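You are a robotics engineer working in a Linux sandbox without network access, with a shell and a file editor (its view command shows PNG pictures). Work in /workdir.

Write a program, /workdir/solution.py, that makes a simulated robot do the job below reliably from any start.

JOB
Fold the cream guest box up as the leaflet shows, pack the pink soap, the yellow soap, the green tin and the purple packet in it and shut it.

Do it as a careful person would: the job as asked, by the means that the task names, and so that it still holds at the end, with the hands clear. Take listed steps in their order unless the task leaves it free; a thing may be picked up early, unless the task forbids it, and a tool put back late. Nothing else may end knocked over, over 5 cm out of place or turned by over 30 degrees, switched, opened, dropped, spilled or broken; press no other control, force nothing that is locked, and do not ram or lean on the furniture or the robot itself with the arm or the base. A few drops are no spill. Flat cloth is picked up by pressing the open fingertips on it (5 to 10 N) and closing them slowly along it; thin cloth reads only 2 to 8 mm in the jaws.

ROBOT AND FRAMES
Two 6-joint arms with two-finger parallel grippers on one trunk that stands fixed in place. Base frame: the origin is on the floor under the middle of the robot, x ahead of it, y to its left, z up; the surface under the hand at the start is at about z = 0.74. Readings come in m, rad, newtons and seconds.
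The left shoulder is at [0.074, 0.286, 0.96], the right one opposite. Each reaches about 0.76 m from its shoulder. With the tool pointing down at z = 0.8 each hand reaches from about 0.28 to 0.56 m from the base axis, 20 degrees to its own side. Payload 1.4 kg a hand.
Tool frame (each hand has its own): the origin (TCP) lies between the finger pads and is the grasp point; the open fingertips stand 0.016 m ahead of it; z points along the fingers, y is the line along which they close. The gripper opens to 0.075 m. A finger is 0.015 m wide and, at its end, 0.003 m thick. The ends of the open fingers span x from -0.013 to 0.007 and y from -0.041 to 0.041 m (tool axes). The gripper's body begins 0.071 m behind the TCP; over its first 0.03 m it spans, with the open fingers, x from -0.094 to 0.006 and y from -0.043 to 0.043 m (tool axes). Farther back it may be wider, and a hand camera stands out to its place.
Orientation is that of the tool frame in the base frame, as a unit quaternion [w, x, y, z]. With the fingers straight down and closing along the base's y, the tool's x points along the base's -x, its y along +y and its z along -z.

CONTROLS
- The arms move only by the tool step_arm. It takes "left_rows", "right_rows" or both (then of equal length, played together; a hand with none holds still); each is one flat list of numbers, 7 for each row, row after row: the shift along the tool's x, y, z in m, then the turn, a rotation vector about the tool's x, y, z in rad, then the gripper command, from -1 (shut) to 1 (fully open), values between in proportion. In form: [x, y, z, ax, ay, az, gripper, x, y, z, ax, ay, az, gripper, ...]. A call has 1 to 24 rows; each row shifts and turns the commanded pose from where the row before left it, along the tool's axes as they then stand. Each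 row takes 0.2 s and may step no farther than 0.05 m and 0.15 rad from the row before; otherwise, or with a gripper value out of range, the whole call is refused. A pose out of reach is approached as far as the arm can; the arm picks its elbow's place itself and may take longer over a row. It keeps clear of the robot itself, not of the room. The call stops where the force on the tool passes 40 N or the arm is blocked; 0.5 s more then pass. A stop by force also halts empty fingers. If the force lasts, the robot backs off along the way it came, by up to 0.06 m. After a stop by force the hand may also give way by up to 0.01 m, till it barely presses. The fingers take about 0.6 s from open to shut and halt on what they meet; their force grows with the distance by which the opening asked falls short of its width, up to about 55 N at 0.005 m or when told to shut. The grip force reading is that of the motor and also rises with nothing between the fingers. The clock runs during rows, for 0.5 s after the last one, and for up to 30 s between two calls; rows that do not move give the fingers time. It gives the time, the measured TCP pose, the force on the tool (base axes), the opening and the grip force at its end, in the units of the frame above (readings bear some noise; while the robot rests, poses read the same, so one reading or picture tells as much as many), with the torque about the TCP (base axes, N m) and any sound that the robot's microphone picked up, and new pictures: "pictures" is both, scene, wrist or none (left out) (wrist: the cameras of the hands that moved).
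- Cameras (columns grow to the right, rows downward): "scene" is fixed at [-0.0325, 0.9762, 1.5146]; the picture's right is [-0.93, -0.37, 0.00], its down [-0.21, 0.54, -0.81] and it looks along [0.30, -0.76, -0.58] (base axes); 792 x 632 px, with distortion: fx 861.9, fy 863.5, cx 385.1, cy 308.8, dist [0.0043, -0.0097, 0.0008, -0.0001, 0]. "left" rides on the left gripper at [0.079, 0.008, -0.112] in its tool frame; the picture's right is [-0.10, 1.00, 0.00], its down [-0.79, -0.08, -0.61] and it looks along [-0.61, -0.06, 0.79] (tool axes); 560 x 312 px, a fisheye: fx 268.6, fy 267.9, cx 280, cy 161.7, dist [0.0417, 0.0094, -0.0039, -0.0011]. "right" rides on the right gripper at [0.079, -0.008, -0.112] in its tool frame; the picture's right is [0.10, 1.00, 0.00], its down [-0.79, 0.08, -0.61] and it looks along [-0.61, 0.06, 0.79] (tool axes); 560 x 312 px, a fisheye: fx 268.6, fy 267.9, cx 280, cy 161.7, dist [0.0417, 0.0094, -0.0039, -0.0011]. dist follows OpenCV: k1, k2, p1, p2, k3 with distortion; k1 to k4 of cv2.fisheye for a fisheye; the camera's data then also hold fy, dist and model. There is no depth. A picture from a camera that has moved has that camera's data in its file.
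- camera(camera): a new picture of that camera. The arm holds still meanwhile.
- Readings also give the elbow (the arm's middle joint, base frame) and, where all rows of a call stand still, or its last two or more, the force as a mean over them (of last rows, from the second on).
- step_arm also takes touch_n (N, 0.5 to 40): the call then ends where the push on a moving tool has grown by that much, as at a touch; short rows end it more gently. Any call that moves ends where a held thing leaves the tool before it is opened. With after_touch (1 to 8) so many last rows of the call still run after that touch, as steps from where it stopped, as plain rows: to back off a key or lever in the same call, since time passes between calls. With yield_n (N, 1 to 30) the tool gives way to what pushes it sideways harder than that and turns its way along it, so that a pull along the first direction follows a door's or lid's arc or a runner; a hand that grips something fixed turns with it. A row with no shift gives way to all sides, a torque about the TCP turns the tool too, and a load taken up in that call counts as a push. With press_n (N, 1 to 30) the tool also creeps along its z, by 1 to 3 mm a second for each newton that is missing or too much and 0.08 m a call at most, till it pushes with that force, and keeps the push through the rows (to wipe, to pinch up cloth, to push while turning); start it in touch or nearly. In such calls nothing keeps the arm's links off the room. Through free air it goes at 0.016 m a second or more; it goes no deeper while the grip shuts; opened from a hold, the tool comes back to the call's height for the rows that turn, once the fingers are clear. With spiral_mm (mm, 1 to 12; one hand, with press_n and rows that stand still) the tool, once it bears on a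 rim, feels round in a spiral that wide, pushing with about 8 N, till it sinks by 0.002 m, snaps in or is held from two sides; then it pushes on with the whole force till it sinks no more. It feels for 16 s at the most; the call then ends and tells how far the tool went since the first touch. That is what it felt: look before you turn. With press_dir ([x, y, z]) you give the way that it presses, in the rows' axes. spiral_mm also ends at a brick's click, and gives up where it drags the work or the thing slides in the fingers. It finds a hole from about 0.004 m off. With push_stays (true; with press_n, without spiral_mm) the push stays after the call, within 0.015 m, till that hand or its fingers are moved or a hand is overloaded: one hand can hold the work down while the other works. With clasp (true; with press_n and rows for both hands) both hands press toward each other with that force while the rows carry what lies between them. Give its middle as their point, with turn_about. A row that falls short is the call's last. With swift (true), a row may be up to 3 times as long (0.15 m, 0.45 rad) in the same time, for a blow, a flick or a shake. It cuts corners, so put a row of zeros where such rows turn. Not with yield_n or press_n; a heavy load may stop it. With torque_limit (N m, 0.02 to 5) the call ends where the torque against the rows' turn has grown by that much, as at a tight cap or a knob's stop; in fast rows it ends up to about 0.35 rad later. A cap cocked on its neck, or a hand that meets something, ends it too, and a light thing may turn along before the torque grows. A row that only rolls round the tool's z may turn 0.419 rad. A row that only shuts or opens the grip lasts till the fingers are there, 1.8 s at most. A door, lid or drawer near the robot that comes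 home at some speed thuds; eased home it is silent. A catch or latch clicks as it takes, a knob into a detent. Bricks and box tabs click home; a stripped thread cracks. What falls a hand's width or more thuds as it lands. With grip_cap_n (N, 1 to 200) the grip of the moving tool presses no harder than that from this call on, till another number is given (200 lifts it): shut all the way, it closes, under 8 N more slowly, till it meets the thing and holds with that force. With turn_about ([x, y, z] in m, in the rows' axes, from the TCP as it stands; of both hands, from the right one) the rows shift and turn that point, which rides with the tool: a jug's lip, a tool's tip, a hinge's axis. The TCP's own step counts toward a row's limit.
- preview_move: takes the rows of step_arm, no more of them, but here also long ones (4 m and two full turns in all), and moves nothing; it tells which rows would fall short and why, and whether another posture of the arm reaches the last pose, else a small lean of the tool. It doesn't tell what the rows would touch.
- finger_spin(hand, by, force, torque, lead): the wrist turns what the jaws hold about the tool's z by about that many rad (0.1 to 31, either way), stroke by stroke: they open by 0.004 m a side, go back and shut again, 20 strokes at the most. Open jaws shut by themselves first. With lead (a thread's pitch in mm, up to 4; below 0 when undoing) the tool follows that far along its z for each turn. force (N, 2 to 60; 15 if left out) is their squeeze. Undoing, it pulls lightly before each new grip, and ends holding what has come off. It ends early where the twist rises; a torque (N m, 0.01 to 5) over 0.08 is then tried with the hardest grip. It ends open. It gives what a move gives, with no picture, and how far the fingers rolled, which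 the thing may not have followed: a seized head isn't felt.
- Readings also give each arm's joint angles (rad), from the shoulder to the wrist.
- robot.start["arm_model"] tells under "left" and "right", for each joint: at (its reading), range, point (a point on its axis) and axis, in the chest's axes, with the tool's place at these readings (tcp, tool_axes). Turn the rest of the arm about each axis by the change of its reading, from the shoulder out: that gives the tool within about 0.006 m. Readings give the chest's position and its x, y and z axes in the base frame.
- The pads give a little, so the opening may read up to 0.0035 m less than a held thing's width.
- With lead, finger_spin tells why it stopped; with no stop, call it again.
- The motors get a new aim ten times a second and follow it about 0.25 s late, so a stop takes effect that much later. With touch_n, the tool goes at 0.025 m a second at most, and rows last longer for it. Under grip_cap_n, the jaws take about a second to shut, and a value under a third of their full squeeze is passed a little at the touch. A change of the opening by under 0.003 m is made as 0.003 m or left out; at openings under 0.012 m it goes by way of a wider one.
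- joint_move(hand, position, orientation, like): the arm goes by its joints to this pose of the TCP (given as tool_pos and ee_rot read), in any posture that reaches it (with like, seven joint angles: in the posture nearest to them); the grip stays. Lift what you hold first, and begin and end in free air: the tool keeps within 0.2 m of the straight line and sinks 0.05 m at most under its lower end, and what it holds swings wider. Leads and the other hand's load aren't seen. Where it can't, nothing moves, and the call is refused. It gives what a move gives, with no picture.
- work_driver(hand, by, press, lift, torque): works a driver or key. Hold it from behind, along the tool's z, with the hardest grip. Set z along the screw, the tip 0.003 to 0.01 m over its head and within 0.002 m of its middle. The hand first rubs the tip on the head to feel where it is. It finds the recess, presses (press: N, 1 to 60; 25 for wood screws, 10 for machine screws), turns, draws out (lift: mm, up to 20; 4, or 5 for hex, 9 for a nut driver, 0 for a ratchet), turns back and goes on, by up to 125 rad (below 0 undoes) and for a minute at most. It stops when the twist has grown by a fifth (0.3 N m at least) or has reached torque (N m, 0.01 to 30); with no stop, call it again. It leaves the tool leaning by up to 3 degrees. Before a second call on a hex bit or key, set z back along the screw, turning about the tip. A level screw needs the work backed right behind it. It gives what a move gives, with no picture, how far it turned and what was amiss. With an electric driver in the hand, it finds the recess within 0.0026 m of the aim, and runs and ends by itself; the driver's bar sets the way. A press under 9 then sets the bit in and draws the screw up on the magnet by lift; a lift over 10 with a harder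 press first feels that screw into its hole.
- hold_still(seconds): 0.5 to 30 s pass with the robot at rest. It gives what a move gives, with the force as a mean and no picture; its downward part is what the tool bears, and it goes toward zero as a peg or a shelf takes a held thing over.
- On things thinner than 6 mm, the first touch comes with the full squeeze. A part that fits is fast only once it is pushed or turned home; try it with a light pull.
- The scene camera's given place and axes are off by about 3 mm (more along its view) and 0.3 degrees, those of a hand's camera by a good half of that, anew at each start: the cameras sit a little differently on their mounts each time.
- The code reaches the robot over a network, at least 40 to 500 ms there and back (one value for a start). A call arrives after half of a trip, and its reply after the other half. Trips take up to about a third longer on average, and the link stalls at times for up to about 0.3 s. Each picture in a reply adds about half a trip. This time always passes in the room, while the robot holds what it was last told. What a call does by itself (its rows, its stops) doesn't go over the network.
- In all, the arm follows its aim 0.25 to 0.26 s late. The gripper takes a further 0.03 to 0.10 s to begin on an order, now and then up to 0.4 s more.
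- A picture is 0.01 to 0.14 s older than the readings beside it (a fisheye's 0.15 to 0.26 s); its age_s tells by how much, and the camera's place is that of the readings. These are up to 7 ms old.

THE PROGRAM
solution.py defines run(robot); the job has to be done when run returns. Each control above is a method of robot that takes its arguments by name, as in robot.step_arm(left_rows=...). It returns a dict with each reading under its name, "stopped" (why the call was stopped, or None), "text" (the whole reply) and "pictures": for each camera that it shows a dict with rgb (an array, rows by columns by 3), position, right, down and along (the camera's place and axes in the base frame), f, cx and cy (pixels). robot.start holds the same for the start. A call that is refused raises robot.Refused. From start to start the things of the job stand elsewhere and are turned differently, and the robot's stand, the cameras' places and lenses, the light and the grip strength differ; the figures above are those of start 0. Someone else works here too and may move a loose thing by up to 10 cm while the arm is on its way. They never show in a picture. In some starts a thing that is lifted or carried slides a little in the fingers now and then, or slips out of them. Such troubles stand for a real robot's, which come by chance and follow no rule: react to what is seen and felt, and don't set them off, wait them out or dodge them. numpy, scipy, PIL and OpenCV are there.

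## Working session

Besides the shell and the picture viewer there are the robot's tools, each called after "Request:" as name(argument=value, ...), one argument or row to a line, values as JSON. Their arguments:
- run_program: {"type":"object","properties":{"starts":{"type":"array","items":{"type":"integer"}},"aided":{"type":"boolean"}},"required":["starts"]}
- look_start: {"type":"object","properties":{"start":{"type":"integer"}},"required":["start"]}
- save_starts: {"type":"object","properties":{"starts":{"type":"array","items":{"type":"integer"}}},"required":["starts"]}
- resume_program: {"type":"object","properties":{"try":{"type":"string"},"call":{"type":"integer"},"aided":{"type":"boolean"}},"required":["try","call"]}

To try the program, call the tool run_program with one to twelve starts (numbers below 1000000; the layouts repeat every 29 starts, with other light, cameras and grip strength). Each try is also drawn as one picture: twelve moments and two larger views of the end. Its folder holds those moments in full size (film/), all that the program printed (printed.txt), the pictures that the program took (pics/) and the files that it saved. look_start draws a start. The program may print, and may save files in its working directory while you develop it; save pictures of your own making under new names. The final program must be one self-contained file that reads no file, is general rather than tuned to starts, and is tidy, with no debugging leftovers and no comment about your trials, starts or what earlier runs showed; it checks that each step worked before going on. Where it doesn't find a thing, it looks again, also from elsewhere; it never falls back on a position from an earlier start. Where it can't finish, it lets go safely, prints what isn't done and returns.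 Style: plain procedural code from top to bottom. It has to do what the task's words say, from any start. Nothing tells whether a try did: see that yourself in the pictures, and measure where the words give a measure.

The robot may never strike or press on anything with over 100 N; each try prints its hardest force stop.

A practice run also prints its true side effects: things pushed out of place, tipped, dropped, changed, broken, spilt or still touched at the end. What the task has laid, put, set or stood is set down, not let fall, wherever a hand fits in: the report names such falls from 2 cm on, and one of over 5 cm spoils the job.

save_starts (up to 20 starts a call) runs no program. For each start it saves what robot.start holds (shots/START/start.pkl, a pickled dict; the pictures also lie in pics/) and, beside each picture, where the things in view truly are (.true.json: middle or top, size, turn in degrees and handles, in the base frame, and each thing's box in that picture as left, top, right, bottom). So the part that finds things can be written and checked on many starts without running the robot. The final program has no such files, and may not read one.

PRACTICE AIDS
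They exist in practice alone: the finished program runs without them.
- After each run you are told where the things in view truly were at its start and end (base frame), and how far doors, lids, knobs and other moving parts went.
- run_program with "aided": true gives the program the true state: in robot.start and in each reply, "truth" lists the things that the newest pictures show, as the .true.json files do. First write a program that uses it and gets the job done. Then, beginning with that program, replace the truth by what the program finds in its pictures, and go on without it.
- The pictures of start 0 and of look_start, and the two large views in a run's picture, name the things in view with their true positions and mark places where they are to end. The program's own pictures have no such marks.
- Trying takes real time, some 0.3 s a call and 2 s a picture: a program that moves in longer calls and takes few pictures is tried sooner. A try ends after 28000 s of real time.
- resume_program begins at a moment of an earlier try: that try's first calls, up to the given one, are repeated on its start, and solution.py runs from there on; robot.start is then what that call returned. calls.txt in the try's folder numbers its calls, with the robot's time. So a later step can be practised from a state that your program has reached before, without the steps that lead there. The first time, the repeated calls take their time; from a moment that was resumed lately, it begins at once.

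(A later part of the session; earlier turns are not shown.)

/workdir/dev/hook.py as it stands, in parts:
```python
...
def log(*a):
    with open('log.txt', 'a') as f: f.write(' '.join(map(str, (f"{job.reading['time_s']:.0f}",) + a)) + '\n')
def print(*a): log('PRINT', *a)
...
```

```bash
cd /workdir && cat src/60_flaps.py
```

```text
# ---------------------------------------------------------------------------------- creasing flaps

# Folded card springs back by about two fifths, so a fold that has to stay upright is first bent far
# beyond. Each stage: fold, share of the free lean (inward below 0), opening, force, its dip.
SIDE_STAGES = [(136, -1, 10, 8.5, 50), (137, -0.4, 18, 8.5, 54), (138, 1, 24, 9, 60), (138, 1, 24, 9, 60),
               (141, 1, 24, 11, 68), (145, 1, 24, 14, 72)]
WING_STAGES = [(145, -1, 10, 9, 55), (154, -0.4, 18, 8, 66), (158, 0, 22, 7, 72), (158, 0, 22, 7, 72)]


def flap_of(name, hinge, outward, heading, length):
    """A panel whose hinge lies on the table, and the heading with which the left hand works on it."""
    direction = np.r_[cos_sin(outward), 0]
    return SimpleNamespace(name=name, hinge=np.r_[hinge, 0], outward=outward, direction=direction, heading=heading,
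                           length=length, outer_finger=np.sign(attitude(heading)[:, 1] @ direction))


def side_flap(sign, heading=-90):
    return flap_of(SIDE[sign] + ' side', (86.5 * sign, 0), 90 - 90 * sign, heading, 39.3)


def wing_flap(sign):
    return flap_of(SIDE[sign] + ' lid wing', (82.1 * sign, 178), 90 - 90 * sign, 90, 31.2)


FRONT_FLAP = flap_of('wall top', (-15, -105.6), -90, 0, 45.4)
LID_FLAP = flap_of('lid flap', (0, 228.7), 90, 0, 30.3)


def beside(flap, outward, height=CARD):
    return flap.hinge + outward * flap.direction + [0, 0, height]


def on_flap(flap, fold, radius, off=0):
    """A point of the folded flap, or off its outer face."""
    return beside(flap, *(radius * cos_sin(fold) + off * cos_sin(fold - 90) + [0, HALF]))


def leaning(flap, lean):
    return attitude(flap.heading, lean, flap.outward)


def free_lean(flap, p, wanted, pose):
    """As much of the wanted lean, outward or (below 0) inward, as the left arm can make at p."""
    if can_hold('left', p, leaning(flap, wanted), pose):
        return wanted
    lean = 0
    for share in (1 / 2, 1 / 4, 1 / 8, 1 / 16):
        if can_hold('left', p, leaning(flap, lean + share * wanted), pose):
            lean += share * wanted
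    return lean


def look_at_flap(flap, low, high, viewpoint=0):
    """See how far a flap is folded, from one of two places."""
    look_from('left', beside(flap, (15, -20)[viewpoint % 2], 95), leaning(flap, 0), any_fold(flap.name, low, high))


def pin(hand, p, R, force):
    """Hold the box down with the shut fingers."""
    arms[hand].finger = 0
    rise(hand, 70)
    travel(hand, np.add(p, [0, 0, 65]), R, 0)
    move(hand, to(np.add(p, [0, 0, 10])), speed=25)
    move(hand, to(p), to(push=(0, 0, -3)), to(push=(0, 0, -force)), speed=5)
    arms[hand].pinning = p, R, force


def unpin(hand):
    """Fingertips that have dug into the card may cling to it: work them free, and see that the box stays."""
    def edges_in_place():
        in_sight, found = refine_box([take_view(hand)], box.pose, box.folds, {}, (5, 3, 2))[2:]
        return found / (in_sight + 1)

    arms[hand].pinning = None
    before, height = edges_in_place(), aimed_tip(hand)[0][2]
    move(hand, to(gap=14, push=(0, 0, -3)), WAIT, WAIT, WAIT)
    rise(hand, height + 14)
    for _ in range(3):
        move(hand, to(gap=0), WAIT, WAIT, to(gap=16), WAIT, WAIT)
        rise(hand, height + 34)
        if edges_in_place() > 0.6 * before:
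            break
    rise(hand, height + 67)


def pinch_up(flap):
    """Lift a flat flap a little: press one fingertip behind its hinge, squeeze its edge with the other, roll."""
    def level(gap, roll=0):
        return leaning(flap, np.degrees(2.3 / gap) + roll)

    def pressing(force):
        return -1.2 * flap.direction - [0, 0, force]

    arms['left'].finger = -flap.outer_finger
    gap, spot = flap.length + 4.5, beside(flap, -4.5)
    roll = free_lean(flap, spot, -34, box.pose)
    travel('left', beside(flap, -9.5, 62), level(gap + 10), gap + 10)
    move('left', to(beside(flap, -9.5, 11)), speed=25)
    move('left', to(beside(flap, -9.5)), to(push=(0, 0, -4)), WAIT, to(beside(flap, -6.5), level(gap + 4), gap + 4),
         to(spot, level(gap), gap, pressing(4)), WAIT, WAIT, to(push=pressing(26)), WAIT, speed=4)
    move('left', to(gap=gap - 4), WAIT, WAIT)
    move('left', to(R=level(gap, roll - 3), push=pressing(24)), turn=4)
    move('left', to(R=level(gap, roll + 17)))
    move('left', to(gap=gap + 8), WAIT, to(push=NO_PUSH), to(beside(flap, -4.5, 30)))


def felt_weight(hand):
    """The upward force on a hand."""
    return job.reading[hand + '_wrist_force'][2]


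def feel_table(hand, spot):
    """Lower a fingertip onto the table; tell at what height it meets it."""
    for height in np.arange(1.5, -7, -2):
        move(hand, to(np.r_[spot[:2], height]), WAIT, speed=4)
        if felt_weight(hand) > 3.5:
            break
    return measured_tip(hand)[2] + 0.12 * max(0, felt_weight(hand))


def scoop(hand, flap, fold, lean, R, berth=8):
    """Slip the outer finger under a flap's raised edge and grip its faces; tell how far from the hinge."""
    def under(clear, height):
        return beside(flap, edge[0] + (height - edge[1]) * np.tan(np.radians(lean)) + clear, table + height)

    def shut(lifted):
        outward, height = flap.length * cos_sin(lifted) - bite * cos_sin(90 - lean)
        return to(beside(flap, outward, table + HALF + height), gap=0)

    arms[hand].finger = flap.outer_finger
    edge = flap.length * cos_sin(fold) + HALF * cos_sin(fold - 90) + [0, HALF]
    bite = np.clip((edge[1] - 1) / cos_sin(lean)[0], 4, 14)
    low, table = max(1, edge[1] - bite * cos_sin(lean)[0]), 0
    touching = 3 + max(8, bite / np.tan(np.radians(max(32, fold + lean))))
    travel(hand, under(berth, edge[1] + 30), R, berth + max(18, touching + 6))
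    move(hand, to(under(berth, low + 8)), speed=20)
    if low < 6 and from_box(under(berth + 2, 0), box.pose)[0] > room.near_edge:
        table = feel_table(hand, under(berth + 2, 0))
    for height in low + np.array([1.5, 3, 4.5]):
        move(hand, to(under(berth, height)), WAIT, speed=5)
        lag = np.clip(table + height - measured_tip(hand)[2], -4, 2)
        move(hand, to(under(-3, height) + [0, 0, lag]), WAIT, speed=5)
        if felt_weight(hand) < 6:
            break
    lag = np.clip(table + low - measured_tip(hand)[2], -5, 0)
    move(hand, to(aimed_tip(hand)[0] - lag * R[:, 2]), WAIT)
    move(hand, to(gap=touching), WAIT, shut((2 * fold + 90 - lean) / 3), WAIT, shut(90 - lean), WAIT, WAIT)
    check_grip(hand, flap.name)
    return flap.length - bite


def check_grip(hand, name):
    if not 0.6 < read_gap(hand) < 9:
        raise InterruptedError(f'the {name} is not between the fingers')


def turn_up(flap, berth):
    """Take a slightly raised flap by its faces and turn it past upright."""
    def held(fold, force=0):
        return to(on_flap(flap, fold, radius), leaning(flap, 90 - fold), 0, (0, 0, -force))

    arms['left'].finger = flap.outer_finger
    lean = free_lean(flap, beside(flap, flap.length + 14, 25), 36, box.pose)
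    beyond = -free_lean(flap, beside(flap, -15, 25), -20, box.pose)
    radius = scoop('left', flap, box.folds[flap.name], lean, leaning(flap, lean), berth)
    move('left', *[held(fold, fold / 150) for fold in np.linspace(90 - lean, 90 + beyond, 9)[1:]], WAIT)
    move('left', held(90 + 0.6 * beyond), held(90 + 0.3 * beyond), held(90), to(beside(flap, 27, radius), gap=36),
         WAIT, to(beside(flap, 27, 58)))


def stand_up(flap):
    """Raise a flap, in steps, till it stays about half way up."""
    if box.folds[flap.name] > 38:
        return
    least = 12      # from this fold on, a finger gets under the edge
    most, mishaps = 0 if box.folds[flap.name] == 0 else 34, 0
    for _ in range(16):
        look_at_flap(flap, 0, most, mishaps)
        fold = box.folds[flap.name]
        if min(fold, most) > 38:
            return
        check_pin()
        if fold < least:
            carefully('left', pinch_up, flap)
            least, most = 12, 34
        elif carefully('left', turn_up, flap, (9, 12, 17)[mishaps % 3]):
            most = 72
        else:
            least, most, mishaps = min(least + 8, 28), 56, mishaps + 1
    raise RuntimeError(f'the {flap.name} did not come up')


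def grip_upright(flap):
    """Grip a standing flap from above, so that it ends upright."""
    fold, radius = box.folds[flap.name], flap.length - 13
    arms['left'].finger = 0
    if fold < 65:
        lean = free_lean(flap, beside(flap, flap.length + 5, 45), 65 - fold, box.pose)
        radius = scoop('left', flap, fold, lean, leaning(flap, lean))
        move('left', to(on_flap(flap, 90, radius), leaning(flap, 0)))
        arms['left'].finger = 0
    else:
        overhang = flap.length * cos_sin(fold)[0]
        travel('left', beside(flap, overhang / 2, 62), leaning(flap, 0), abs(overhang) + 26)
        move('left', WAIT, to(beside(flap, overhang / 2, radius)), to(on_flap(flap, 90, radius), gap=8), WAIT,
             to(gap=0), WAIT, WAIT, WAIT, speed=12)
    check_grip('left', flap.name)


def overbend(flap, stages, seconds):
    """Roll a standing flap inward in the grip, press it on down with the outer finger and let the crease set."""
    def stage(fold, share, gap, force, dip):
        along, down = force * cos_sin(dip)
        return to(on_flap(flap, fold, radius, HALF), leaning(flap, share * (inward if share < 0 else outward)), gap,
                  -along * flap.direction - [0, 0, down])

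    grip_upright(flap)
    radius = min(flap.length - 7.5, measured_tip('left')[2] - HALF)
    arms['left'].finger = flap.outer_finger
    inward = -free_lean(flap, beside(flap, -15, 22), -35, box.pose)
    outward = free_lean(flap, beside(flap, -25, 15), 16, box.pose)
    move('left', *[stage(90 + s * inward, -s, 0, 3, 35 + s * inward) for s in np.linspace(0, 1, 4)], WAIT)
    move('left', stage(90 + inward, -1, 0, 6.5, inward + 4), *[stage(*row) for row in stages[:-2]])
    if np.linalg.norm(measured_tip('left') - flap.hinge) < 0.45 * radius:
        raise InterruptedError(f'the finger slipped down the {flap.name}')
    move('left', *[stage(*row) for row in stages[-2:]], WAIT)
    hold_still(seconds)
    move('left', stage(135, stages[-1][1], 24, 4, 58), stage(115, 0, 24, 1.5, 40), stage(93, 0, 24, 0, 0),
         to(beside(flap, 11, radius)), to(beside(flap, 11, 60)))


def ease_back(flap):
    """Bend a flap that stays too far in a little outward again."""
    radius = flap.length - 14
    grip_upright(flap)
    move('left', to(on_flap(flap, 76, radius), leaning(flap, free_lean(flap, beside(flap, 6, radius), 14, box.pose))),
         WAIT, WAIT, to(on_flap(flap, 88, radius), leaning(flap, 0)), to(gap=24), WAIT, to(beside(flap, 0, 60)))


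def set_upright(flap, span, stages, seconds):
    """Crease a standing flap till it stays upright by itself."""
    def seen_upright(viewpoint, leeway):
        look_at_flap(flap, 10, 120 if tries else 76, viewpoint)
        return span[0] - leeway / 2 <= box.folds[flap.name] <= span[1] + leeway

    creased = mishaps = 0
    for tries in range(8):
        if seen_upright(mishaps, tries) and seen_upright(mishaps + 1, tries + 8):
            return
        fold = box.folds[flap.name]
        check_pin()
        top, share, gap, force, dip = stages[-1]
        harder = (top + 3 * creased, share, gap, force * (1 + 0.12 * creased), dip)
        if fold > span[1]:
            mishaps += not carefully('left', ease_back, flap)
        elif fold < 30:
            stand_up(flap)
        elif carefully('left', overbend, flap, stages[:-1] + [harder], seconds):
            creased += 1
        else:
            mishaps += 1
    raise RuntimeError(f'the {flap.name} does not stay upright')
```

```bash
cd /workdir && grep -E "LOOK|PRINT|MARK" runs/075_start178/log.txt | sed -n '/fold_wing/,$p' | cut -c1-220 | head -40; echo; grep -E "LOOK|PRINT|MARK" runs/075_start170/log.txt | sed -n '/fold_wing/,$p' | cut -c1-220 | head -40
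```

```text
753 MARK fold_wing call 401
765 LOOK30 381,148,2 e0.9,-0.9,-0.2 257/0.72/99  lw=-10(0)
785 LOOK31 382,147,2 e0.9,-0.3,-0.2 276/0.73/23  lw=28(20)
806 LOOK32 382,147,2 e1.8,0.0,-0.1 295/0.75/18  lw=58(55)
810 LOOK33 382,147,2 e1.5,-0.2,-0.0 298/0.74/18  lw=57(55)
863 LOOK34 384,144,1 e0.7,2.4,-0.1 286/0.69/1 354/0.64/2 510/0.69/5  lw=100(94)
870 LOOK35 384,148,1 e0.8,-0.8,-0.0 257/0.68/6  lw=62(94)
882 PRINT overbend was stopped: the left lid wing is not between the fingers
888 LOOK36 384,148,1 e0.8,-0.9,-0.0 262/0.70/6  lw=62(94)
900 PRINT overbend was stopped: the left lid wing is not between the fingers
906 LOOK37 384,148,1 e0.8,-1.7,-0.1 256/0.68/3  lw=51(94)
918 PRINT overbend was stopped: the left lid wing is not between the fingers
924 LOOK38 384,148,1 e0.7,-1.0,-0.0 263/0.70/6  lw=61(94)
936 PRINT overbend was stopped: the left lid wing is not between the fingers
950 LOOK39 384,146,1 e1.5,0.9,0.1 256/0.68/2 366/0.67/6  lw=51(94)
966 PRINT overbend was stopped: the left lid wing is not between the fingers
971 LOOK40 384,148,1 e1.3,-1.0,0.2 258/0.68/5  lw=59(94)
984 PRINT overbend was stopped: the left lid wing is not between the fingers
989 LOOK41 384,148,1 e1.4,-1.0,0.1 255/0.68/3  lw=48(94)
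1002 PRINT overbend was stopped: the left lid wing is not between the fingers
1005 PRINT fold_wing is begun again: the left lid wing does not stay upright
1026 MARK fold_wing call 563
1039 LOOK42 385,147,1 e0.8,-0.3,0.3 263/0.69/6  lw=46(94)
1051 PRINT overbend was stopped: the left lid wing is not between the fingers
1057 LOOK43 385,147,1 e0.5,-0.3,0.4 268/0.71/5  lw=56(94)
1070 PRINT overbend was stopped: the left lid wing is not between the fingers
1075 LOOK44 385,147,1 e0.7,-0.3,0.4 283/0.72/6  lw=45(94)
1088 PRINT overbend was stopped: the left lid wing is not between the fingers
1093 LOOK45 384,147,0 e1.2,-0.7,0.9 268/0.70/5  lw=54(94)
1106 PRINT overbend was stopped: the left lid wing is not between the fingers
1112 LOOK46 384,147,0 e2.1,-0.5,-0.2 293/0.71/5  lw=42(94)
1124 PRINT overbend was stopped: the left lid wing is not between the fingers
1130 LOOK47 387,149,1 e-0.6,-1.9,-0.5 265/0.67/5  lw=52(94)
1142 PRINT overbend was stopped: the left lid wing is not between the fingers
1148 LOOK48 387,147,1 e-0.5,-0.7,-0.6 245/0.64/4  lw=40(94)
1160 PRINT overbend was stopped: the left lid wing is not between the fingers
1166 LOOK49 387,147,1 e-0.5,0.8,-0.6 275/0.69/5  lw=50(94)
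1179 PRINT overbend was stopped: the left lid wing is not between the fingers
1181 PRINT fold_wing is begun again: the left lid wing does not stay upright
1203 MARK fold_wing call 672

806 MARK fold_wing call 493
816 LOOK35 386,151,1 e2.8,-2.2,-0.3 276/0.75/99  lw=-6(0)
835 LOOK36 386,150,1 e2.8,-1.3,-0.2 304/0.77/18  lw=24(19)
852 LOOK37 386,150,1 e3.5,-1.0,0.1 302/0.78/22  lw=56(54)
855 LOOK38 386,149,1 e3.6,-0.2,0.0 300/0.79/21  lw=57(54)
901 LOOK39 387,151,-0 e3.7,-0.8,0.3 281/0.71/1 383/0.66/2 507/0.68/9  lw=97(93)
907 LOOK40 388,151,1 e2.8,-1.5,-0.5 285/0.69/5  lw=57(93)
917 PRINT overbend was stopped: the left lid wing is not between the fingers
922 LOOK41 387,151,1 e3.4,-1.2,-0.4 280/0.70/6  lw=56(93)
933 PRINT overbend was stopped: the left lid wing is not between the fingers
938 LOOK42 388,151,0 e3.2,-0.8,-0.2 283/0.73/4  lw=44(93)
948 PRINT overbend was stopped: the left lid wing is not between the fingers
954 LOOK43 388,151,0 e4.0,-0.3,-0.1 283/0.73/6  lw=53(93)
964 PRINT overbend was stopped: the left lid wing is not between the fingers
969 LOOK44 388,151,0 e3.5,0.0,0.1 274/0.71/6  lw=40(93)
980 PRINT overbend was stopped: the left lid wing is not between the fingers
985 LOOK45 388,152,0 e3.9,-0.8,0.1 289/0.73/7  lw=51(93)
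995 PRINT overbend was stopped: the left lid wing is not between the fingers
1000 LOOK46 389,150,-0 e3.3,0.8,0.2 281/0.74/5  lw=35(93)
1011 PRINT overbend was stopped: the left lid wing is not between the fingers
1014 PRINT fold_wing is begun again: the left lid wing does not stay upright
1033 MARK fold_wing call 650
1044 LOOK47 389,148,-1 e1.3,-0.2,-0.7 279/0.72/19  lw=31(93)
1053 PRINT turn_up was stopped: the left lid wing is not between the fingers
1058 LOOK48 386,148,-1 e3.8,0.2,-1.0 267/0.71/20  lw=42(93)
1062 LOOK49 387,148,-1 e2.6,-0.0,-0.4 286/0.74/8  lw=30(93)
1065 LOOK50 387,147,-1 e2.6,0.5,-0.4 290/0.78/18  lw=32(93)
1075 PRINT turn_up was stopped: the left lid wing is not between the fingers
1080 LOOK51 387,148,-1 e3.1,-0.4,-0.7 268/0.71/21  lw=43(93)
1084 LOOK52 388,149,-2 e2.1,-0.7,-0.2 281/0.69/3  lw=28(93)
1088 LOOK53 387,148,-1 e2.6,-0.1,-0.4 283/0.76/18  lw=31(93)
1098 PRINT turn_up was stopped: the left lid wing is not between the fingers
1103 LOOK54 387,148,-1 e2.9,0.3,-0.6 272/0.71/22  lw=38(93)
1107 LOOK55 388,147,-2 e3.0,0.5,-0.2 297/0.75/6  lw=26(93)
1110 LOOK56 387,148,-1 e3.4,-0.1,-0.3 287/0.76/19  lw=30(93)
1120 PRINT turn_up was stopped: the left lid wing is not between the fingers
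1125 LOOK57 389,148,-1 e1.4,-0.5,-1.1 253/0.66/22  lw=28(93)
1136 PRINT turn_up was stopped: the left lid wing is not between the fingers
1141 LOOK58 387,148,-2 e3.5,-0.0,-0.3 273/0.74/10  lw=28(93)
1159 LOOK59 388,149,-2 e2.5,-1.0,0.0 290/0.72/15  lw=23(91)
```

```bash
cd /workdir && cat src/40_box.py; cat dev/sl.py
```

```text
# ---------------------------------------------------------------------------------- the blank

CARD = 2.7
HALF = CARD / 2
SIDE = {-1: 'left', 1: 'right'}


def panel_table():
    """Each panel's parent and its outline on the flat blank, which begins and ends on its hinge."""
    def both_halves(corners):
        return corners + [(-x, y) for x, y in corners[::-1]]

    panels = {'front wall': ('base', both_halves([(88, -66.5), (88, -105.6)])),
              'wall top': ('front wall', both_halves([(84.5, -105.6), (84.5, -112.4)])),
              'inner wall': ('wall top', both_halves([(84.5, -112.4), (81, -151), (65.5, -151), (64, -154),
                                                      (32, -154), (30.5, -151)])),
              'back wall': ('base', both_halves([(88, 66.5), (88, 105.6)])),
              'lid': ('back wall', both_halves([(82.1, 105.6), (82.1, 228.7)])),
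              'lid flap': ('lid', both_halves([(76.8, 228.7), (66.5, 259)]))}
    for sign, side in SIDE.items():
        for name, parent, corners in (
                ('side', 'base', [(86.5, -64.5), (126, -64.5), (126, 64.5), (86.5, 64.5)]),
                ('front ear', side + ' side', [(89.5, -63), (89.5, -115), (114, -115), (124, -96), (124, -63)]),
                ('back ear', side + ' side', [(89.5, 63), (89.5, 109), (114.5, 109), (124, 90), (124, 63)]),
                ('lid wing', 'lid', [(82.1, 111.6), (94, 116), (102, 124), (113.3, 144), (113.3, 210.5),
                                     (82.1, 222.5)])):
            panels[f'{side} {name}'] = parent, [(sign * x, y) for x, y in corners]
    table = {}
    for name, (parent, corners) in panels.items():
        outline = np.array([(x, y, HALF) for x, y in corners])
        if np.cross(outline[-1] - outline[0], outline.mean(0) - outline[0])[2] > 0:
            outline = outline[::-1]
        axis = unit(outline[0] - outline[-1])
        table[name] = dict(parent=parent, outline=outline, axis=axis, outward=np.cross([0, 0, 1], axis))
    return table


PANELS = panel_table()
NUMBER = {name: number for number, name in enumerate(['base', *PANELS])}
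BASE = np.array([(-86.5, -66.5, HALF), (86.5, -66.5, HALF), (86.5, 66.5, HALF), (-86.5, 66.5, HALF)])
OUTLINES = [BASE] + [panel['outline'] for panel in PANELS.values()]
CHART_ORIGIN = np.array([140, 170])


def chart_of_panels():
    """Which panel (-1: none) lies at each mm of the flat blank."""
    chart = np.full((440, 280), -1, np.int32)
    for number, outline in enumerate(OUTLINES):
        cv2.fillPoly(chart, [(outline[:, :2] + CHART_ORIGIN).round().astype(np.int32)], number)
    return chart


CHART = chart_of_panels()


def panel_at(points):
    x, y = np.moveaxis(np.clip(points[..., :2] + CHART_ORIGIN + 0.5, 0, [279, 439]).astype(int), -1, 0)
    return CHART[y, x]


def edge_samples():
    """Points along all cut edges and hinges of the flat blank."""
    rows = []
    for name, panel in PANELS.items():
        outline = panel['outline']
        children = [NUMBER[child] for child in PANELS if PANELS[child]['parent'] == name]
        for i, end in enumerate(outline):
            length, tangent = np.linalg.norm(end - outline[i - 1]), unit(end - outline[i - 1])
            outward = np.cross(tangent, [0, 0, 1])
            for s in np.linspace(4, length - 4, int(length / 4 - 0.5) * (length > 9)):
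                point = end - s * tangent
                neighbour = panel_at(point + 3.5 * outward)
                if neighbour not in children:
                    rows.append((point, tangent, outward, NUMBER[name], NUMBER[panel['parent']], i == 0, neighbour))
    names = 'point', 'tangent', 'outward', 'panel', 'parent', 'hinge', 'neighbour'
    return SimpleNamespace(**{name: np.array(column) for name, column in zip(names, zip(*rows))})


SAMPLES = edge_samples()
RIM = SAMPLES.neighbour < 0


def panel_frames(pose, folds):
    """The rotation and shift that take each panel from the flat blank to its place on the table."""
    turns, shifts = [rot_z(pose[2])], [np.array([pose[0], pose[1], 0])]
    for name, panel in PANELS.items():
        parent, pivot = NUMBER[panel['parent']], panel['outline'][0]
        turns.append(turns[parent] @ rotation(panel['axis'] * np.radians(folds[name])))
        shifts.append(shifts[parent] + (turns[parent] - turns[-1]) @ pivot)
    return np.array(turns), np.array(shifts)


def box_edges(view, pose, folds):
    """Points on the lines that the box shows from a camera, their tangents, and which of them face it.

    A cut edge shows the line of its nearer face and, where the cut is in sight, that of the farther
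    one as well. A hinge shows as a line where it forms the outline.
    """
    turns, shifts = panel_frames(pose, folds)
    own = turns[SAMPLES.panel]
    points, tangents, outward = (np.einsum('nij,nj->ni', own, v)
                                 for v in (SAMPLES.point, SAMPLES.tangent, SAMPLES.outward))
    points += shifts[SAMPLES.panel]
    sight = unit(view['p'] - points)
    nearer = own[:, :, 2] * np.sign((own[:, :, 2] * sight).sum(1, keepdims=True))
    sideways = unit(np.cross(tangents, sight))
    sideways *= np.sign((sideways * outward).sum(1, keepdims=True))
    in_outline = (np.einsum('nij,nj->ni', turns[SAMPLES.parent], SAMPLES.outward) * sideways).sum(1) < 0
    in_slit = ~RIM & ((turns[SAMPLES.neighbour][:, :, 2] * own[:, :, 2]).sum(1) > 0.997)
    first = points + HALF * np.where(SAMPLES.hinge[:, None], sideways, nearer)
    facing = np.r_[np.where(SAMPLES.hinge, in_outline, ~in_slit),
                   ~SAMPLES.hinge & ~in_slit & ((outward * sight).sum(1) > 0.1)]
    return np.vstack([first, points - HALF * nearer]), np.vstack([tangents, tangents]), facing


def behind_card(view, pose, folds, points, wanted):
    """Which of the points of box_edges other wanted panels hide."""
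    turns, shifts = panel_frames(pose, folds)
    local = (points - shifts[:, None]) @ turns
    sight = unit(view['p'] - points) @ turns
    distance = (HALF - local[..., 2]) / (sight[..., 2] + 1e-9)
    numbers = np.arange(len(turns))[:, None]
    hit = (panel_at(local + distance[..., None] * sight) == numbers) & (distance > 0)
    return (hit & (numbers != np.tile(SAMPLES.panel, 2)))[wanted].any(0)


def hangs_on(name, others):
    return name in others or name in PANELS and hangs_on(PANELS[name]['parent'], others)


def edges_in_sight(view, pose, folds, without=()):
    points, tangents, facing = box_edges(view, pose, folds)
    wanted = np.array([not hangs_on(name, without) for name in NUMBER])
    hidden = behind_card(view, pose, folds, points, wanted)
    chosen = np.flatnonzero(wanted[np.tile(SAMPLES.panel, 2)] & facing & ~hidden)
    return points[chosen], tangents[chosen], chosen


# ---------------------------------------------------------------------------------- seeing the box

def search_pose(views, pose, folds, without, reach, step, yaw_reach):
    """The pose on a grid round pose at which the box's edges meet those of the pictures best."""
    views = [widened(view, max(2, round(step * (1.5 if view['fisheye'] else 1)))) for view in views]
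    offsets = np.arange(-reach, reach + 0.1, step)
    shifts = np.array([(x, y, 0) for x in offsets for y in offsets])
    stride = 2 + step // 3
    best, best_reward = pose, -np.inf
    for yaw in np.arange(-yaw_reach, yaw_reach + 0.1, step / 2):
        reward = -(np.linalg.norm(shifts, axis=1) / reach + abs(yaw) / yaw_reach)
        for view in views:
            points, tangents, _ = edges_in_sight(view, pose + [0, 0, yaw], folds, without)
            reward += stride * edge_reward(view, points[::stride] + shifts[:, None], tangents[::stride])
        if reward.max() > best_reward:
            best, best_reward = pose + shifts[reward.argmax()] + [0, 0, yaw], reward.max()
    return best


def aligned(view, pose, folds, without):
    """The view shifted by a few pixels, so that it agrees with the leading camera about the box."""
    pixels, _, layer, share = edge_pixels(view, *edges_in_sight(view, pose, folds, without)[:2])
    shifts = np.array(list(np.ndindex(17, 17))) - 8
    reward = view['reward'][(layer, *pixel_index(view, pixels + shifts[:, None]))] @ share
    return dict(view, centre=view['centre'] + shifts[np.argmax(reward - 0.5 * np.linalg.norm(shifts, axis=1))])


def any_fold(name, low, high):
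    """The states to choose from for one fold."""
    return [{name: float(angle)} for angle in range(low, high + 1, 2)]


def search_states(views, pose, folds, states, without):
    """The state that explains most edges which no other panel explains, and its lead over all unlike it."""
    moving = np.array([hangs_on(name, states[0]) for name in NUMBER])[np.tile(SAMPLES.panel, 2)]
    rewards = np.zeros(len(states))
    for view in views:
        points, tangents, _ = edges_in_sight(view, pose, folds, [*without, *states[0]])
        strokes = project(view, points[:, None] + tangents[:, None] * [[-2], [2]]).round().astype(np.int32)
        taken = cv2.polylines(np.zeros(view['hidden'].shape, np.uint8), list(strokes), False, 1, 5) > 0
        for number, state in enumerate(states):
            points, tangents, chosen = edges_in_sight(view, pose, {**folds, **state}, without)
            pixels, _, layer, share = edge_pixels(view, points, tangents)
            index = pixel_index(view, pixels)
            reward = view['reward'][(layer, *index)]
            rewards[number] += np.where(moving[chosen] & taken[index], np.minimum(reward, 0), reward) @ share
    angles = np.cumsum([list(state.values()) for state in states], 1)
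    unlike = abs(angles - angles[rewards.argmax()]).max(1) > 14
    return states[rewards.argmax()], rewards.max() - rewards[unlike].max(initial=-np.inf)


def refine_box(views, pose, folds, spreads, reaches, without=()):
    """Fit the pose and the folds named in spreads; also tell how many edge points are in sight and found."""
    def unpack(x):
        slips = x[3 + len(spreads):].reshape(-1, 2)
        return (x[:3], {**folds, **dict(zip(spreads, x[3:]))},
                [dict(view, centre=view['centre'] + slip) for view, slip in zip(views, slips)])

    def misfit(x):
        x_pose, x_folds, x_views = unpack(x)
        return np.concatenate([((project(view, box_edges(view, x_pose, x_folds)[0][chosen]) - pixels) * normals).sum(1)
                               for view, (chosen, pixels, normals) in zip(x_views, matches)])

    x = expected = np.r_[pose, [folds[name] for name in spreads], np.zeros(2 * len(views))]
    spread = np.r_[10, 10, 5, list(spreads.values()), 0.15, 0.15, np.ones(2 * len(views) - 2)]
    for reach in reaches:
        now_pose, now_folds, now_views = unpack(x)
        matches, clear, share = [], [], []
        for view in now_views:
            points, tangents, chosen = edges_in_sight(view, now_pose, now_folds, without)
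            pixels, normals, clearness = nearest_edges(view, points, tangents, reach)
            matches.append((chosen, pixels, normals))
            clear = np.r_[clear, clearness]
            share = np.r_[share, edge_pixels(view, points, tangents)[3]]
        x = robust_fit(misfit, 2 * clear, x, expected, spread, 0.4 * reach)
    found = share @ ((abs(misfit(x)) < 1.3) & (clear > 0.12 * share))
    return (*unpack(x)[:2], share.sum(), found)


def fit_box(views, choices, reach, step, yaw_reach, as_expected=False):
    """Find the box near where it was; choices holds a list of states for each part that may have moved."""
    folds, lead = dict(box.folds), np.inf
    loose = waiting = [name for states in choices for name in states[0]]
    unsure = [] if as_expected else loose
    pose = search_pose(views, box.pose, folds, unsure, reach, step, yaw_reach)
    if step > 3:
        pose = search_pose(views, pose, folds, unsure, 12, 2, 5)
    pose = refine_box(views, pose, folds, {}, (4, 2.5), unsure)[0]
    views = [widened(views[0], 2)] + [aligned(widened(view, 2), pose, folds, unsure) for view in views[1:]]
    for states in choices:
        waiting = waiting[len(states[0]):]
        state, margin = search_states(views, pose, folds, states, waiting)
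        folds, lead = {**folds, **state}, min(lead, margin)
    spreads = {name: 6 if name in loose else 2 for name in PANELS if name in loose or folds[name] != 0}
    pose, fitted, in_sight, found = refine_box(views, pose, folds, spreads, (3, 2, 2))
    folds.update({name: fitted[name] for name in loose})
    return SimpleNamespace(pose=pose, folds=folds, found=found, share=found / (in_sight + 1), lead=lead)


def lid_total():
    return box.folds['back wall'] + box.folds['lid']


def look(hand, *choices):
    """Update the box's pose and folds from all cameras, led by that of this hand; in doubt look from higher up."""
    earlier = []
    for height, heading in ((150, -25), (200, 20), (None, None)):
        views = [take_view(camera) for camera in (hand, 'scene', OTHER[hand])] + earlier
        fit = fit_box(views, choices, 24, 3, 12, as_expected=lid_total() > 140)     # the lid then hides the rest
        if fit.share < 0.55:
            fit = max(fit, fit_box(views, choices, 160, 8, 90), key=lambda fit: fit.found)
        if fit.found > 60 and fit.share > 0.45 and (fit.lead > 2.5 or not height):
            box.pose, box.folds = fit.pose, fit.folds
            return
        if height:
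            earlier.append(views[0])
            height = max(height, aimed_tip(hand)[0][2])
            rise(hand, height)
            y = box.pose[1] + (60 if hand == 'left' else -170)
            travel_over(hand, (min(box.pose[0] - 20, 380), y, height), attitude(heading, 12, 180))
    raise RuntimeError('the box cannot be made out')


def look_from(hand, p, R, *choices):
    arms[hand].finger = 0
    rise(hand, min(p[2], 75))
    travel(hand, p, R, 75)
    look(hand, *choices)
"""show looks: python3 dev/sl.py run_start:n ..."""
exec(open('/workdir/dev/load.py').read())
ims=[]
for a in sys.argv[1:]:
    r,n=a.split(':'); d=pickle.load(open(f'/workdir/runs/{r}/look{int(n):02d}.pkl','rb'))
    ims+=[draw(dict(v,edges=edge_maps(v['rgb'])),*d['after']) for v in d['views']]
sheet(ims,3,560)
```

```bash
cd /workdir && export OMP_NUM_THREADS=1 OPENBLAS_NUM_THREADS=1 && python3 dev/sl.py 075_start178:34 075_start178:35 075_start178:37
```

```text
(no output)
```

View /workdir/v/a.jpg

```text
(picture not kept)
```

```bash
cd /workdir && cat > dev/le.py <<'E'
"""looks whose fold estimates are far off: python3 dev/le.py 069 072 ..."""
import sys,glob,re,collections
n=collections.Counter(); bad=collections.defaultdict(list)
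for r in sys.argv[1:]:
  for f in sorted(glob.glob(f'/workdir/runs/{r}_start*/log.txt')):
    seen=collections.Counter()
    for l in open(f):
        m=re.search(r'LOOK(\d+)',l)
        if not m: continue
        for k,a,b in re.findall(r'(\w+)=(-?\d+)\((-?\d+)\)',l):
            a,b=int(a),int(b); key=k,(0 if b<8 else 1 if b<38 else 2 if b<75 else 3); n[key]+=1
            if abs(a-b)>12 and not (b<8 and a<8):
                seen[key]+=1
                if seen[key]<3: bad[key].append(f"{f.split('/')[3].replace('_start','_')}:{m[1]}={a}({b})")
for k in sorted(n): print(k,n[k],' '.join(bad[k][:14]))
E
python3 dev/le.py 069 072 075
```

```text
('BW', 1) 35 
('BW', 2) 174 069_118:47=60(43) 069_118:48=60(43) 069_128:53=91(68) 069_131:46=57(44) 069_131:47=57(44) 072_156:42=58(44) 072_156:43=58(44) 072_167:41=57(44) 072_167:42=57(44) 075_167:47=57(43) 075_167:48=57(43)
('BW', 3) 74 072_154:52=76(91) 072_163:51=78(91)
('FW', 0) 35 
('FW', 1) 35 
('FW', 2) 15 
('FW', 3) 1 
('IW', 0) 60 072_172:24=21(6)
('IW', 1) 6 069_136:24=24(8) 075_175:27=50(35)
('IW', 2) 9 069_124:25=49(72) 072_163:27=82(63) 075_167:27=72(58) 075_180:27=75(61)
('IW', 3) 123 069_124:26=28(75) 069_131:27=85(101)
('LID', 0) 11 
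('LID', 1) 49 
('LID', 2) 57 069_132:57=30(58) 072_154:52=78(64) 072_154:57=63(48) 072_163:51=83(70)
('LID', 3) 36 
('LS', 0) 36 
('LS', 1) 59 075_154:12=5(19)
('LS', 2) 104 
('LS', 3) 57 
('RS', 0) 36 
('RS', 1) 107 
('RS', 2) 75 
('RS', 3) 63 
('WT', 0) 40 
('WT', 1) 60 069_124:24=27(11) 069_124:25=40(14)
('WT', 2) 31 072_163:27=37(54) 075_180:27=42(55)
('WT', 3) 133 
('fl', 0) 28 069_132:54=102(-8) 069_132:55=52(-22)
('fl', 1) 26 
('fl', 2) 95 069_136:48=41(56) 072_154:49=38(54) 072_154:53=49(65)
('fl', 3) 32 
('lbe', 0) 68 
('lbe', 3) 59 
('lfe', 0) 110 
('lfe', 3) 59 
('lw', 0) 37 075_172:31=24(3) 075_172:32=28(2)
('lw', 1) 53 072_154:50=90(32) 072_154:52=90(24) 075_171:30=30(15) 075_172:34=26(10)
('lw', 2) 73 072_154:31=90(71) 072_154:43=90(71)
('lw', 3) 152 069_135:30=37(92) 075_170:40=57(93) 075_170:41=56(93) 075_172:37=27(91) 075_172:38=27(91) 075_176:36=76(91) 075_176:38=81(98) 075_177:33=68(96) 075_178:35=62(94) 075_178:36=62(94)
('rbe', 0) 99 
('rbe', 3) 37 
('rfe', 0) 127 
('rfe', 3) 35 
('rw', 0) 32 
('rw', 1) 36 
('rw', 2) 64 
('rw', 3) 195 069_128:45=102(89) 069_128:50=102(89) 069_130:43=103(90) 069_130:48=103(90) 072_154:40=103(89) 072_154:47=103(89) 072_156:40=103(90) 072_156:45=103(90) 075_180:44=103(90) 075_180:45=103(90)
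```

```bash
cd /workdir && for s in 171 180; do sed -n '/MARK shut_lid/,$p' runs/075_start$s/log.txt | cut -c1-210 | head -75; echo; done
```

```text
1114 MARK shut_lid call 709
1120 . lower_lid r:-0.1,-71.2,32.2 F-1,-1,0 g0.0/38 box-2,2,-0 
1124 . lower_lid l:0.2,197.5,85.0 F-0,1,2 g74.9/0 box-2,2,-0 
1126 . lower_lid l:-0.4,156.9,87.2 F4,1,-2 g74.9/0 box-2,2,-0 
1130 . lower_lid l:-0.9,19.0,83.1 F1,1,2 g74.9/0 r:0.8,-66.4,34.6 F-0,-2,1 g0.0/38 box-1,6,-0 lbe=90 rbe=90 BW=91 LID=49
1132 . lower_lid l:-1.0,8.8,67.1 F2,0,2 g74.9/1 r:1.1,-66.6,34.3 F-0,-0,-0 g0.0/38 box-1,6,-0 LID=65
1133 . lower_lid r:-0.9,-126.0,46.9 F1,1,-2 g0.0/38 box-1,6,-0 
1133 MARK tuck_flap call 717
1136 LOOK52 370,83,-3 e1.1,1.9,-0.7 373/0.76/14  BW=93(91) LID=62(65) rw=98(90) fl=59(54)
1139 . tuck_flap l:1.3,6.0,66.7 F1,-1,2 g74.9/0  
1143 . tuck_flap r:-0.2,-72.1,86.3 F-0,-0,0 g0.0/42  
1144 . tuck_flap r:0.6,-68.3,79.5 F-1,-1,0 g0.0/42  
1146 . together l:0.2,5.6,65.8 F1,1,-0 g74.9/1 r:1.7,-58.8,67.2 F-1,-3,1 g0.0/42 box2,8,0 BW=89 LID=70 fl=68
1147 . together l:-0.1,5.7,65.7 F0,2,1 g74.9/1 r:1.1,-48.2,60.4 F-1,-5,2 g0.0/42 box2,8,0 BW=87 LID=72 fl=98
1148 . together l:0.4,5.6,60.4 F-1,4,3 g74.9/1 r:1.3,-48.3,52.7 F-0,-3,1 g0.0/42 box2,8,0 LID=77
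1149 . together l:0.6,3.7,54.5 F-0,4,3 g74.9/0 r:1.2,-48.8,42.7 F0,-4,0 g0.0/42 box2,8,0 LID=82
1151 . together l:0.0,7.8,62.2 F1,3,-0 g74.9/1 r:1.0,-45.8,54.6 F-2,-5,-1 g0.0/42 box2,10,0 BW=85 LID=78
1152 . together l:-0.2,6.8,58.9 F-1,4,3 g74.9/1 r:0.5,-46.0,50.1 F-0,-3,0 g0.0/43 box1,9,0 BW=86 fl=100
1153 . together l:0.1,5.3,53.9 F-1,4,1 g74.9/0 r:0.5,-46.2,41.4 F-1,-4,-0 g0.0/43 box1,9,0 LID=82 fl=102
1154 . together l:0.4,7.7,63.0 F2,3,-1 g74.9/1 r:1.2,-44.3,55.9 F0,-3,-1 g0.0/42 box2,10,0 BW=84 LID=77
1156 . together l:0.6,6.4,59.4 F-1,4,2 g74.9/1 r:1.3,-45.5,51.2 F-0,-3,1 g0.0/42 box2,9,0 fl=103
1157 . together l:0.7,4.5,54.7 F-1,4,2 g74.9/0 r:1.0,-45.2,42.7 F-0,-4,0 g0.0/43 box2,9,0 BW=86 LID=82 fl=106
1157 PRINT shutting was stopped: the lid flap does not go in
1160 . release_l l:0.4,4.3,53.3 F-1,-0,-1 g74.9/0 r:-0.1,-111.0,69.3 F1,3,-0 g0.0/42 box2,6,-1 LID=83 fl=90
1162 . release_l l:-1.1,135.1,160.1 F0,-0,-1 g74.9/0 box2,6,-1 
1170 LOOK53 371,88,-3 e1.7,1.6,-0.6 313/0.69/9  BW=91(86) LID=78(83) rw=98(90) fl=89(90)
1178 . lower_lid r:-0.1,-69.0,32.0 F0,-1,-0 g0.0/39 box2,3,-1 
1181 . lower_lid l:0.8,92.7,81.5 F2,0,0 g74.9/0 box2,3,-1 
1183 . lower_lid l:-1.8,51.4,82.0 F3,-0,1 g74.9/0 box2,3,-1 
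1186 . lower_lid l:-0.5,40.6,79.2 F0,-0,1 g74.9/0 r:0.4,-69.6,31.4 F-1,-1,2 g0.0/39 box2,3,-1 
1188 . lower_lid l:-4.2,10.1,61.6 F-1,-1,-1 g74.9/0 r:1.0,-67.5,33.0 F0,-0,0 g0.0/39 box1,5,0 
1189 . lower_lid r:-1.3,-125.4,45.6 F1,1,-1 g0.0/39 box1,5,0 
1189 MARK tuck_flap call 753
1204 LOOK54 372,90,-3 e0.5,2.4,0.1 323/0.52/1 271/0.62/0 371/0.74/11  BW=89(86) LID=80(83) rw=98(90) fl=98(90)
1207 . tuck_flap l:-3.3,9.4,61.2 F0,1,1 g74.9/0 box1,2,0 
1207 PRINT shutting was stopped: the lid is not where its flap can be tucked in
1210 . release_l l:-2.9,9.5,62.6 F1,-0,0 g74.9/0 r:-0.5,-109.5,70.2 F-0,-2,1 g74.9/0 box1,2,0 
1212 . release_l l:-0.1,133.7,160.9 F1,-1,-1 g74.9/0 box1,2,0 
1221 LOOK55 371,91,-3 e0.8,0.7,0.0 307/0.62/11  BW=90(86) LID=91(83) rw=98(90) fl=85(90)
1221 PRINT the box is folded, packed and shut
1231 END cpu 135 

1329 MARK shut_lid call 705
1336 . lower_lid r:-1.3,-70.3,30.0 F-0,-0,0 g0.0/39  
1340 . lower_lid l:0.4,198.1,84.5 F-1,0,1 g75.0/0  
1342 . lower_lid l:-0.3,159.1,85.8 F-1,1,-0 g75.0/0  
1347 . lower_lid l:-0.9,19.7,84.3 F-0,1,2 g75.0/0 r:-1.8,-67.3,31.3 F-1,-2,-1 g0.0/39 box0,5,-0 lbe=90 rbe=90 BW=91 LID=49
1349 . lower_lid l:-1.2,9.2,68.3 F-1,1,2 g75.0/0 r:-1.5,-67.6,31.3 F0,-0,-1 g0.0/40 box0,5,-0 LID=65
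1350 . lower_lid r:-1.5,-126.8,45.0 F3,2,-2 g0.0/38 box0,5,-0 
1350 MARK tuck_flap call 713
1354 LOOK51 371,79,-1 e1.5,2.6,-0.3 229/0.47/10 360/0.74/3  WT=88(82) IW=91(96) BW=92(91) LID=64(65) fl=59(55)
1364 . tuck_flap l:-0.2,6.6,67.1 F-2,-0,0 g75.0/0 box1,3,-0 
1368 . tuck_flap r:-2.2,-72.3,84.6 F-1,-1,-0 g0.0/33 box1,3,-0 
1370 . tuck_flap r:-1.0,-67.2,78.5 F-2,-1,0 g0.0/33 box1,3,-0 
1372 . together l:-1.8,6.9,66.0 F0,1,-0 g75.0/0 r:0.2,-58.1,65.9 F-1,-3,2 g0.0/33 box2,10,1 LID=70 fl=68
1373 . together l:-2.2,7.1,65.8 F-1,3,1 g75.0/0 r:-0.2,-46.6,59.4 F-1,-4,1 g0.0/32 box2,10,1 BW=89 fl=100
1375 . together l:-1.7,6.7,61.2 F-2,3,3 g75.0/0 r:-0.1,-46.8,51.3 F-1,-3,2 g0.0/33 box2,10,1 LID=76
1376 . together l:-1.7,5.3,55.5 F-1,3,4 g75.0/0 r:-0.4,-47.0,41.3 F0,-2,1 g0.0/33 box2,10,1 LID=81
1378 . together l:-2.3,8.0,63.0 F2,2,-3 g75.0/0 r:-0.3,-45.8,53.6 F-0,-4,-0 g0.0/33 box2,9,1 BW=85 LID=78
1379 . together l:-1.9,6.8,60.0 F-1,5,1 g75.0/0 r:-0.1,-46.5,49.5 F-0,-3,-1 g0.0/32 box2,9,-0 BW=86
1381 . together l:-1.7,5.2,54.8 F0,4,3 g74.8/0 r:-0.3,-46.5,40.2 F0,-4,-1 g0.0/33 box2,9,-0 LID=82 fl=103
1382 . together l:-1.7,7.8,63.2 F1,3,-2 g75.0/0 r:0.4,-44.8,54.1 F-1,-3,-1 g0.0/33 box3,9,-0 BW=85 LID=78
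1384 . together l:-1.0,6.5,59.7 F-1,5,3 g75.0/0 r:0.2,-45.5,49.0 F-0,-3,1 g0.0/32 box3,9,-0 BW=86
1385 . together l:-0.9,4.8,54.9 F-2,4,3 g75.0/0 r:0.3,-45.5,40.9 F-0,-2,0 g0.0/33 box3,9,-0 LID=82 fl=106
1385 PRINT shutting was stopped: the lid flap does not go in
1388 . release_l l:0.3,5.8,54.7 F-1,0,-0 g75.0/0 r:-1.2,-110.7,68.4 F0,-0,-0 g0.0/32 box3,6,-0 fl=90
1391 . release_l l:0.8,136.4,159.9 F3,-0,-0 g75.0/0 box3,6,-0 
1400 LOOK52 374,82,-1 e1.3,2.1,-0.1 330/0.74/10  WT=88(82) IW=91(96) BW=86(86) LID=83(83) fl=90(90)
1409 . lower_lid r:-1.1,-69.3,31.6 F-0,-1,0 g0.0/39 box1,2,-0 
1414 . lower_lid l:-0.6,96.4,79.5 F1,-1,2 g75.0/0 box1,2,-0 
1415 . lower_lid l:-2.1,55.5,78.7 F0,0,-0 g75.0/0 box1,2,-0 
1418 . lower_lid l:-1.3,45.3,76.8 F1,1,0 g75.0/0 r:-1.0,-69.4,31.6 F-1,-1,-0 g0.0/40 box1,2,-0 
1421 . lower_lid l:-1.8,12.5,62.9 F-1,-1,0 g75.0/0 r:-0.8,-67.7,31.7 F-1,-1,0 g0.0/40 box1,4,-0 
1422 . lower_lid r:0.2,-125.2,44.6 F1,0,-2 g0.0/40 box1,4,-0 
1422 MARK tuck_flap call 749
1434 LOOK53 374,85,-1 e0.8,1.2,-0.1 313/0.71/1 375/0.74/3  WT=88(82) IW=91(96) BW=87(85) LID=82(83) fl=91(90)
1438 . tuck_flap l:-2.0,10.3,62.7 F0,0,0 g75.0/0  
1438 PRINT shutting was stopped: the lid is not where its flap can be tucked in
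1441 . release_l l:-0.5,12.1,64.7 F-0,1,-0 g75.0/0 r:-2.1,-109.5,70.9 F-4,-3,1 g75.0/0  
1444 . release_l l:0.4,136.1,160.8 F2,0,-1 g75.0/0  
1454 LOOK54 373,86,-1 e1.5,0.4,-0.3 279/0.69/24  WT=88(82) IW=91(96) BW=87(85) LID=81(83) fl=89(90)
1463 . lower_lid r:-0.6,-69.5,32.2 F-0,-1,0 g0.0/32 box1,2,-0 
1467 . lower_lid l:-0.5,94.0,80.7 F-4,0,0 g75.0/0 box1,2,-0 
1469 . lower_lid l:-0.8,53.4,81.6 F-0,0,-0 g75.0/0 box1,2,-0 
1472 . lower_lid l:-1.2,45.5,78.2 F-0,0,0 g75.0/0 r:0.1,-68.5,32.1 F-1,-1,-0 g0.0/32 box2,3,-0 
1474 . lower_lid l:-1.1,11.4,63.0 F-2,0,1 g75.0/0 r:-0.3,-66.9,32.6 F-1,-1,-0 g0.0/32 box2,4,-0 
1476 . lower_lid r:-0.5,-124.9,45.8 F4,2,-2 g0.0/33 box2,4,-0 
1476 MARK tuck_flap call 777
1480 LOOK55 374,89,-1 e1.6,1.1,-0.3 291/0.65/9  WT=88(82) IW=91(96) BW=87(85) LID=81(82) fl=92(89)
1484 . tuck_flap l:-1.3,10.5,63.4 F1,-1,0 g75.0/0  
1484 PRINT shutting was stopped: the lid is not where its flap can be tucked in
1486 . release_l l:-1.0,12.5,64.3 F-0,-1,-1 g75.0/0 r:-0.2,-109.1,71.5 F-2,-1,0 g75.0/0  
1490 . release_l l:0.9,135.5,160.5 F-1,-0,-1 g75.0/0  
1497 LOOK56 374,90,-1 e1.9,0.4,-0.6 267/0.57/14  WT=88(82) IW=91(96) BW=89(85) LID=92(82) fl=85(89)
1497 PRINT the box is folded, packed and shut
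1510 END cpu 171 
```

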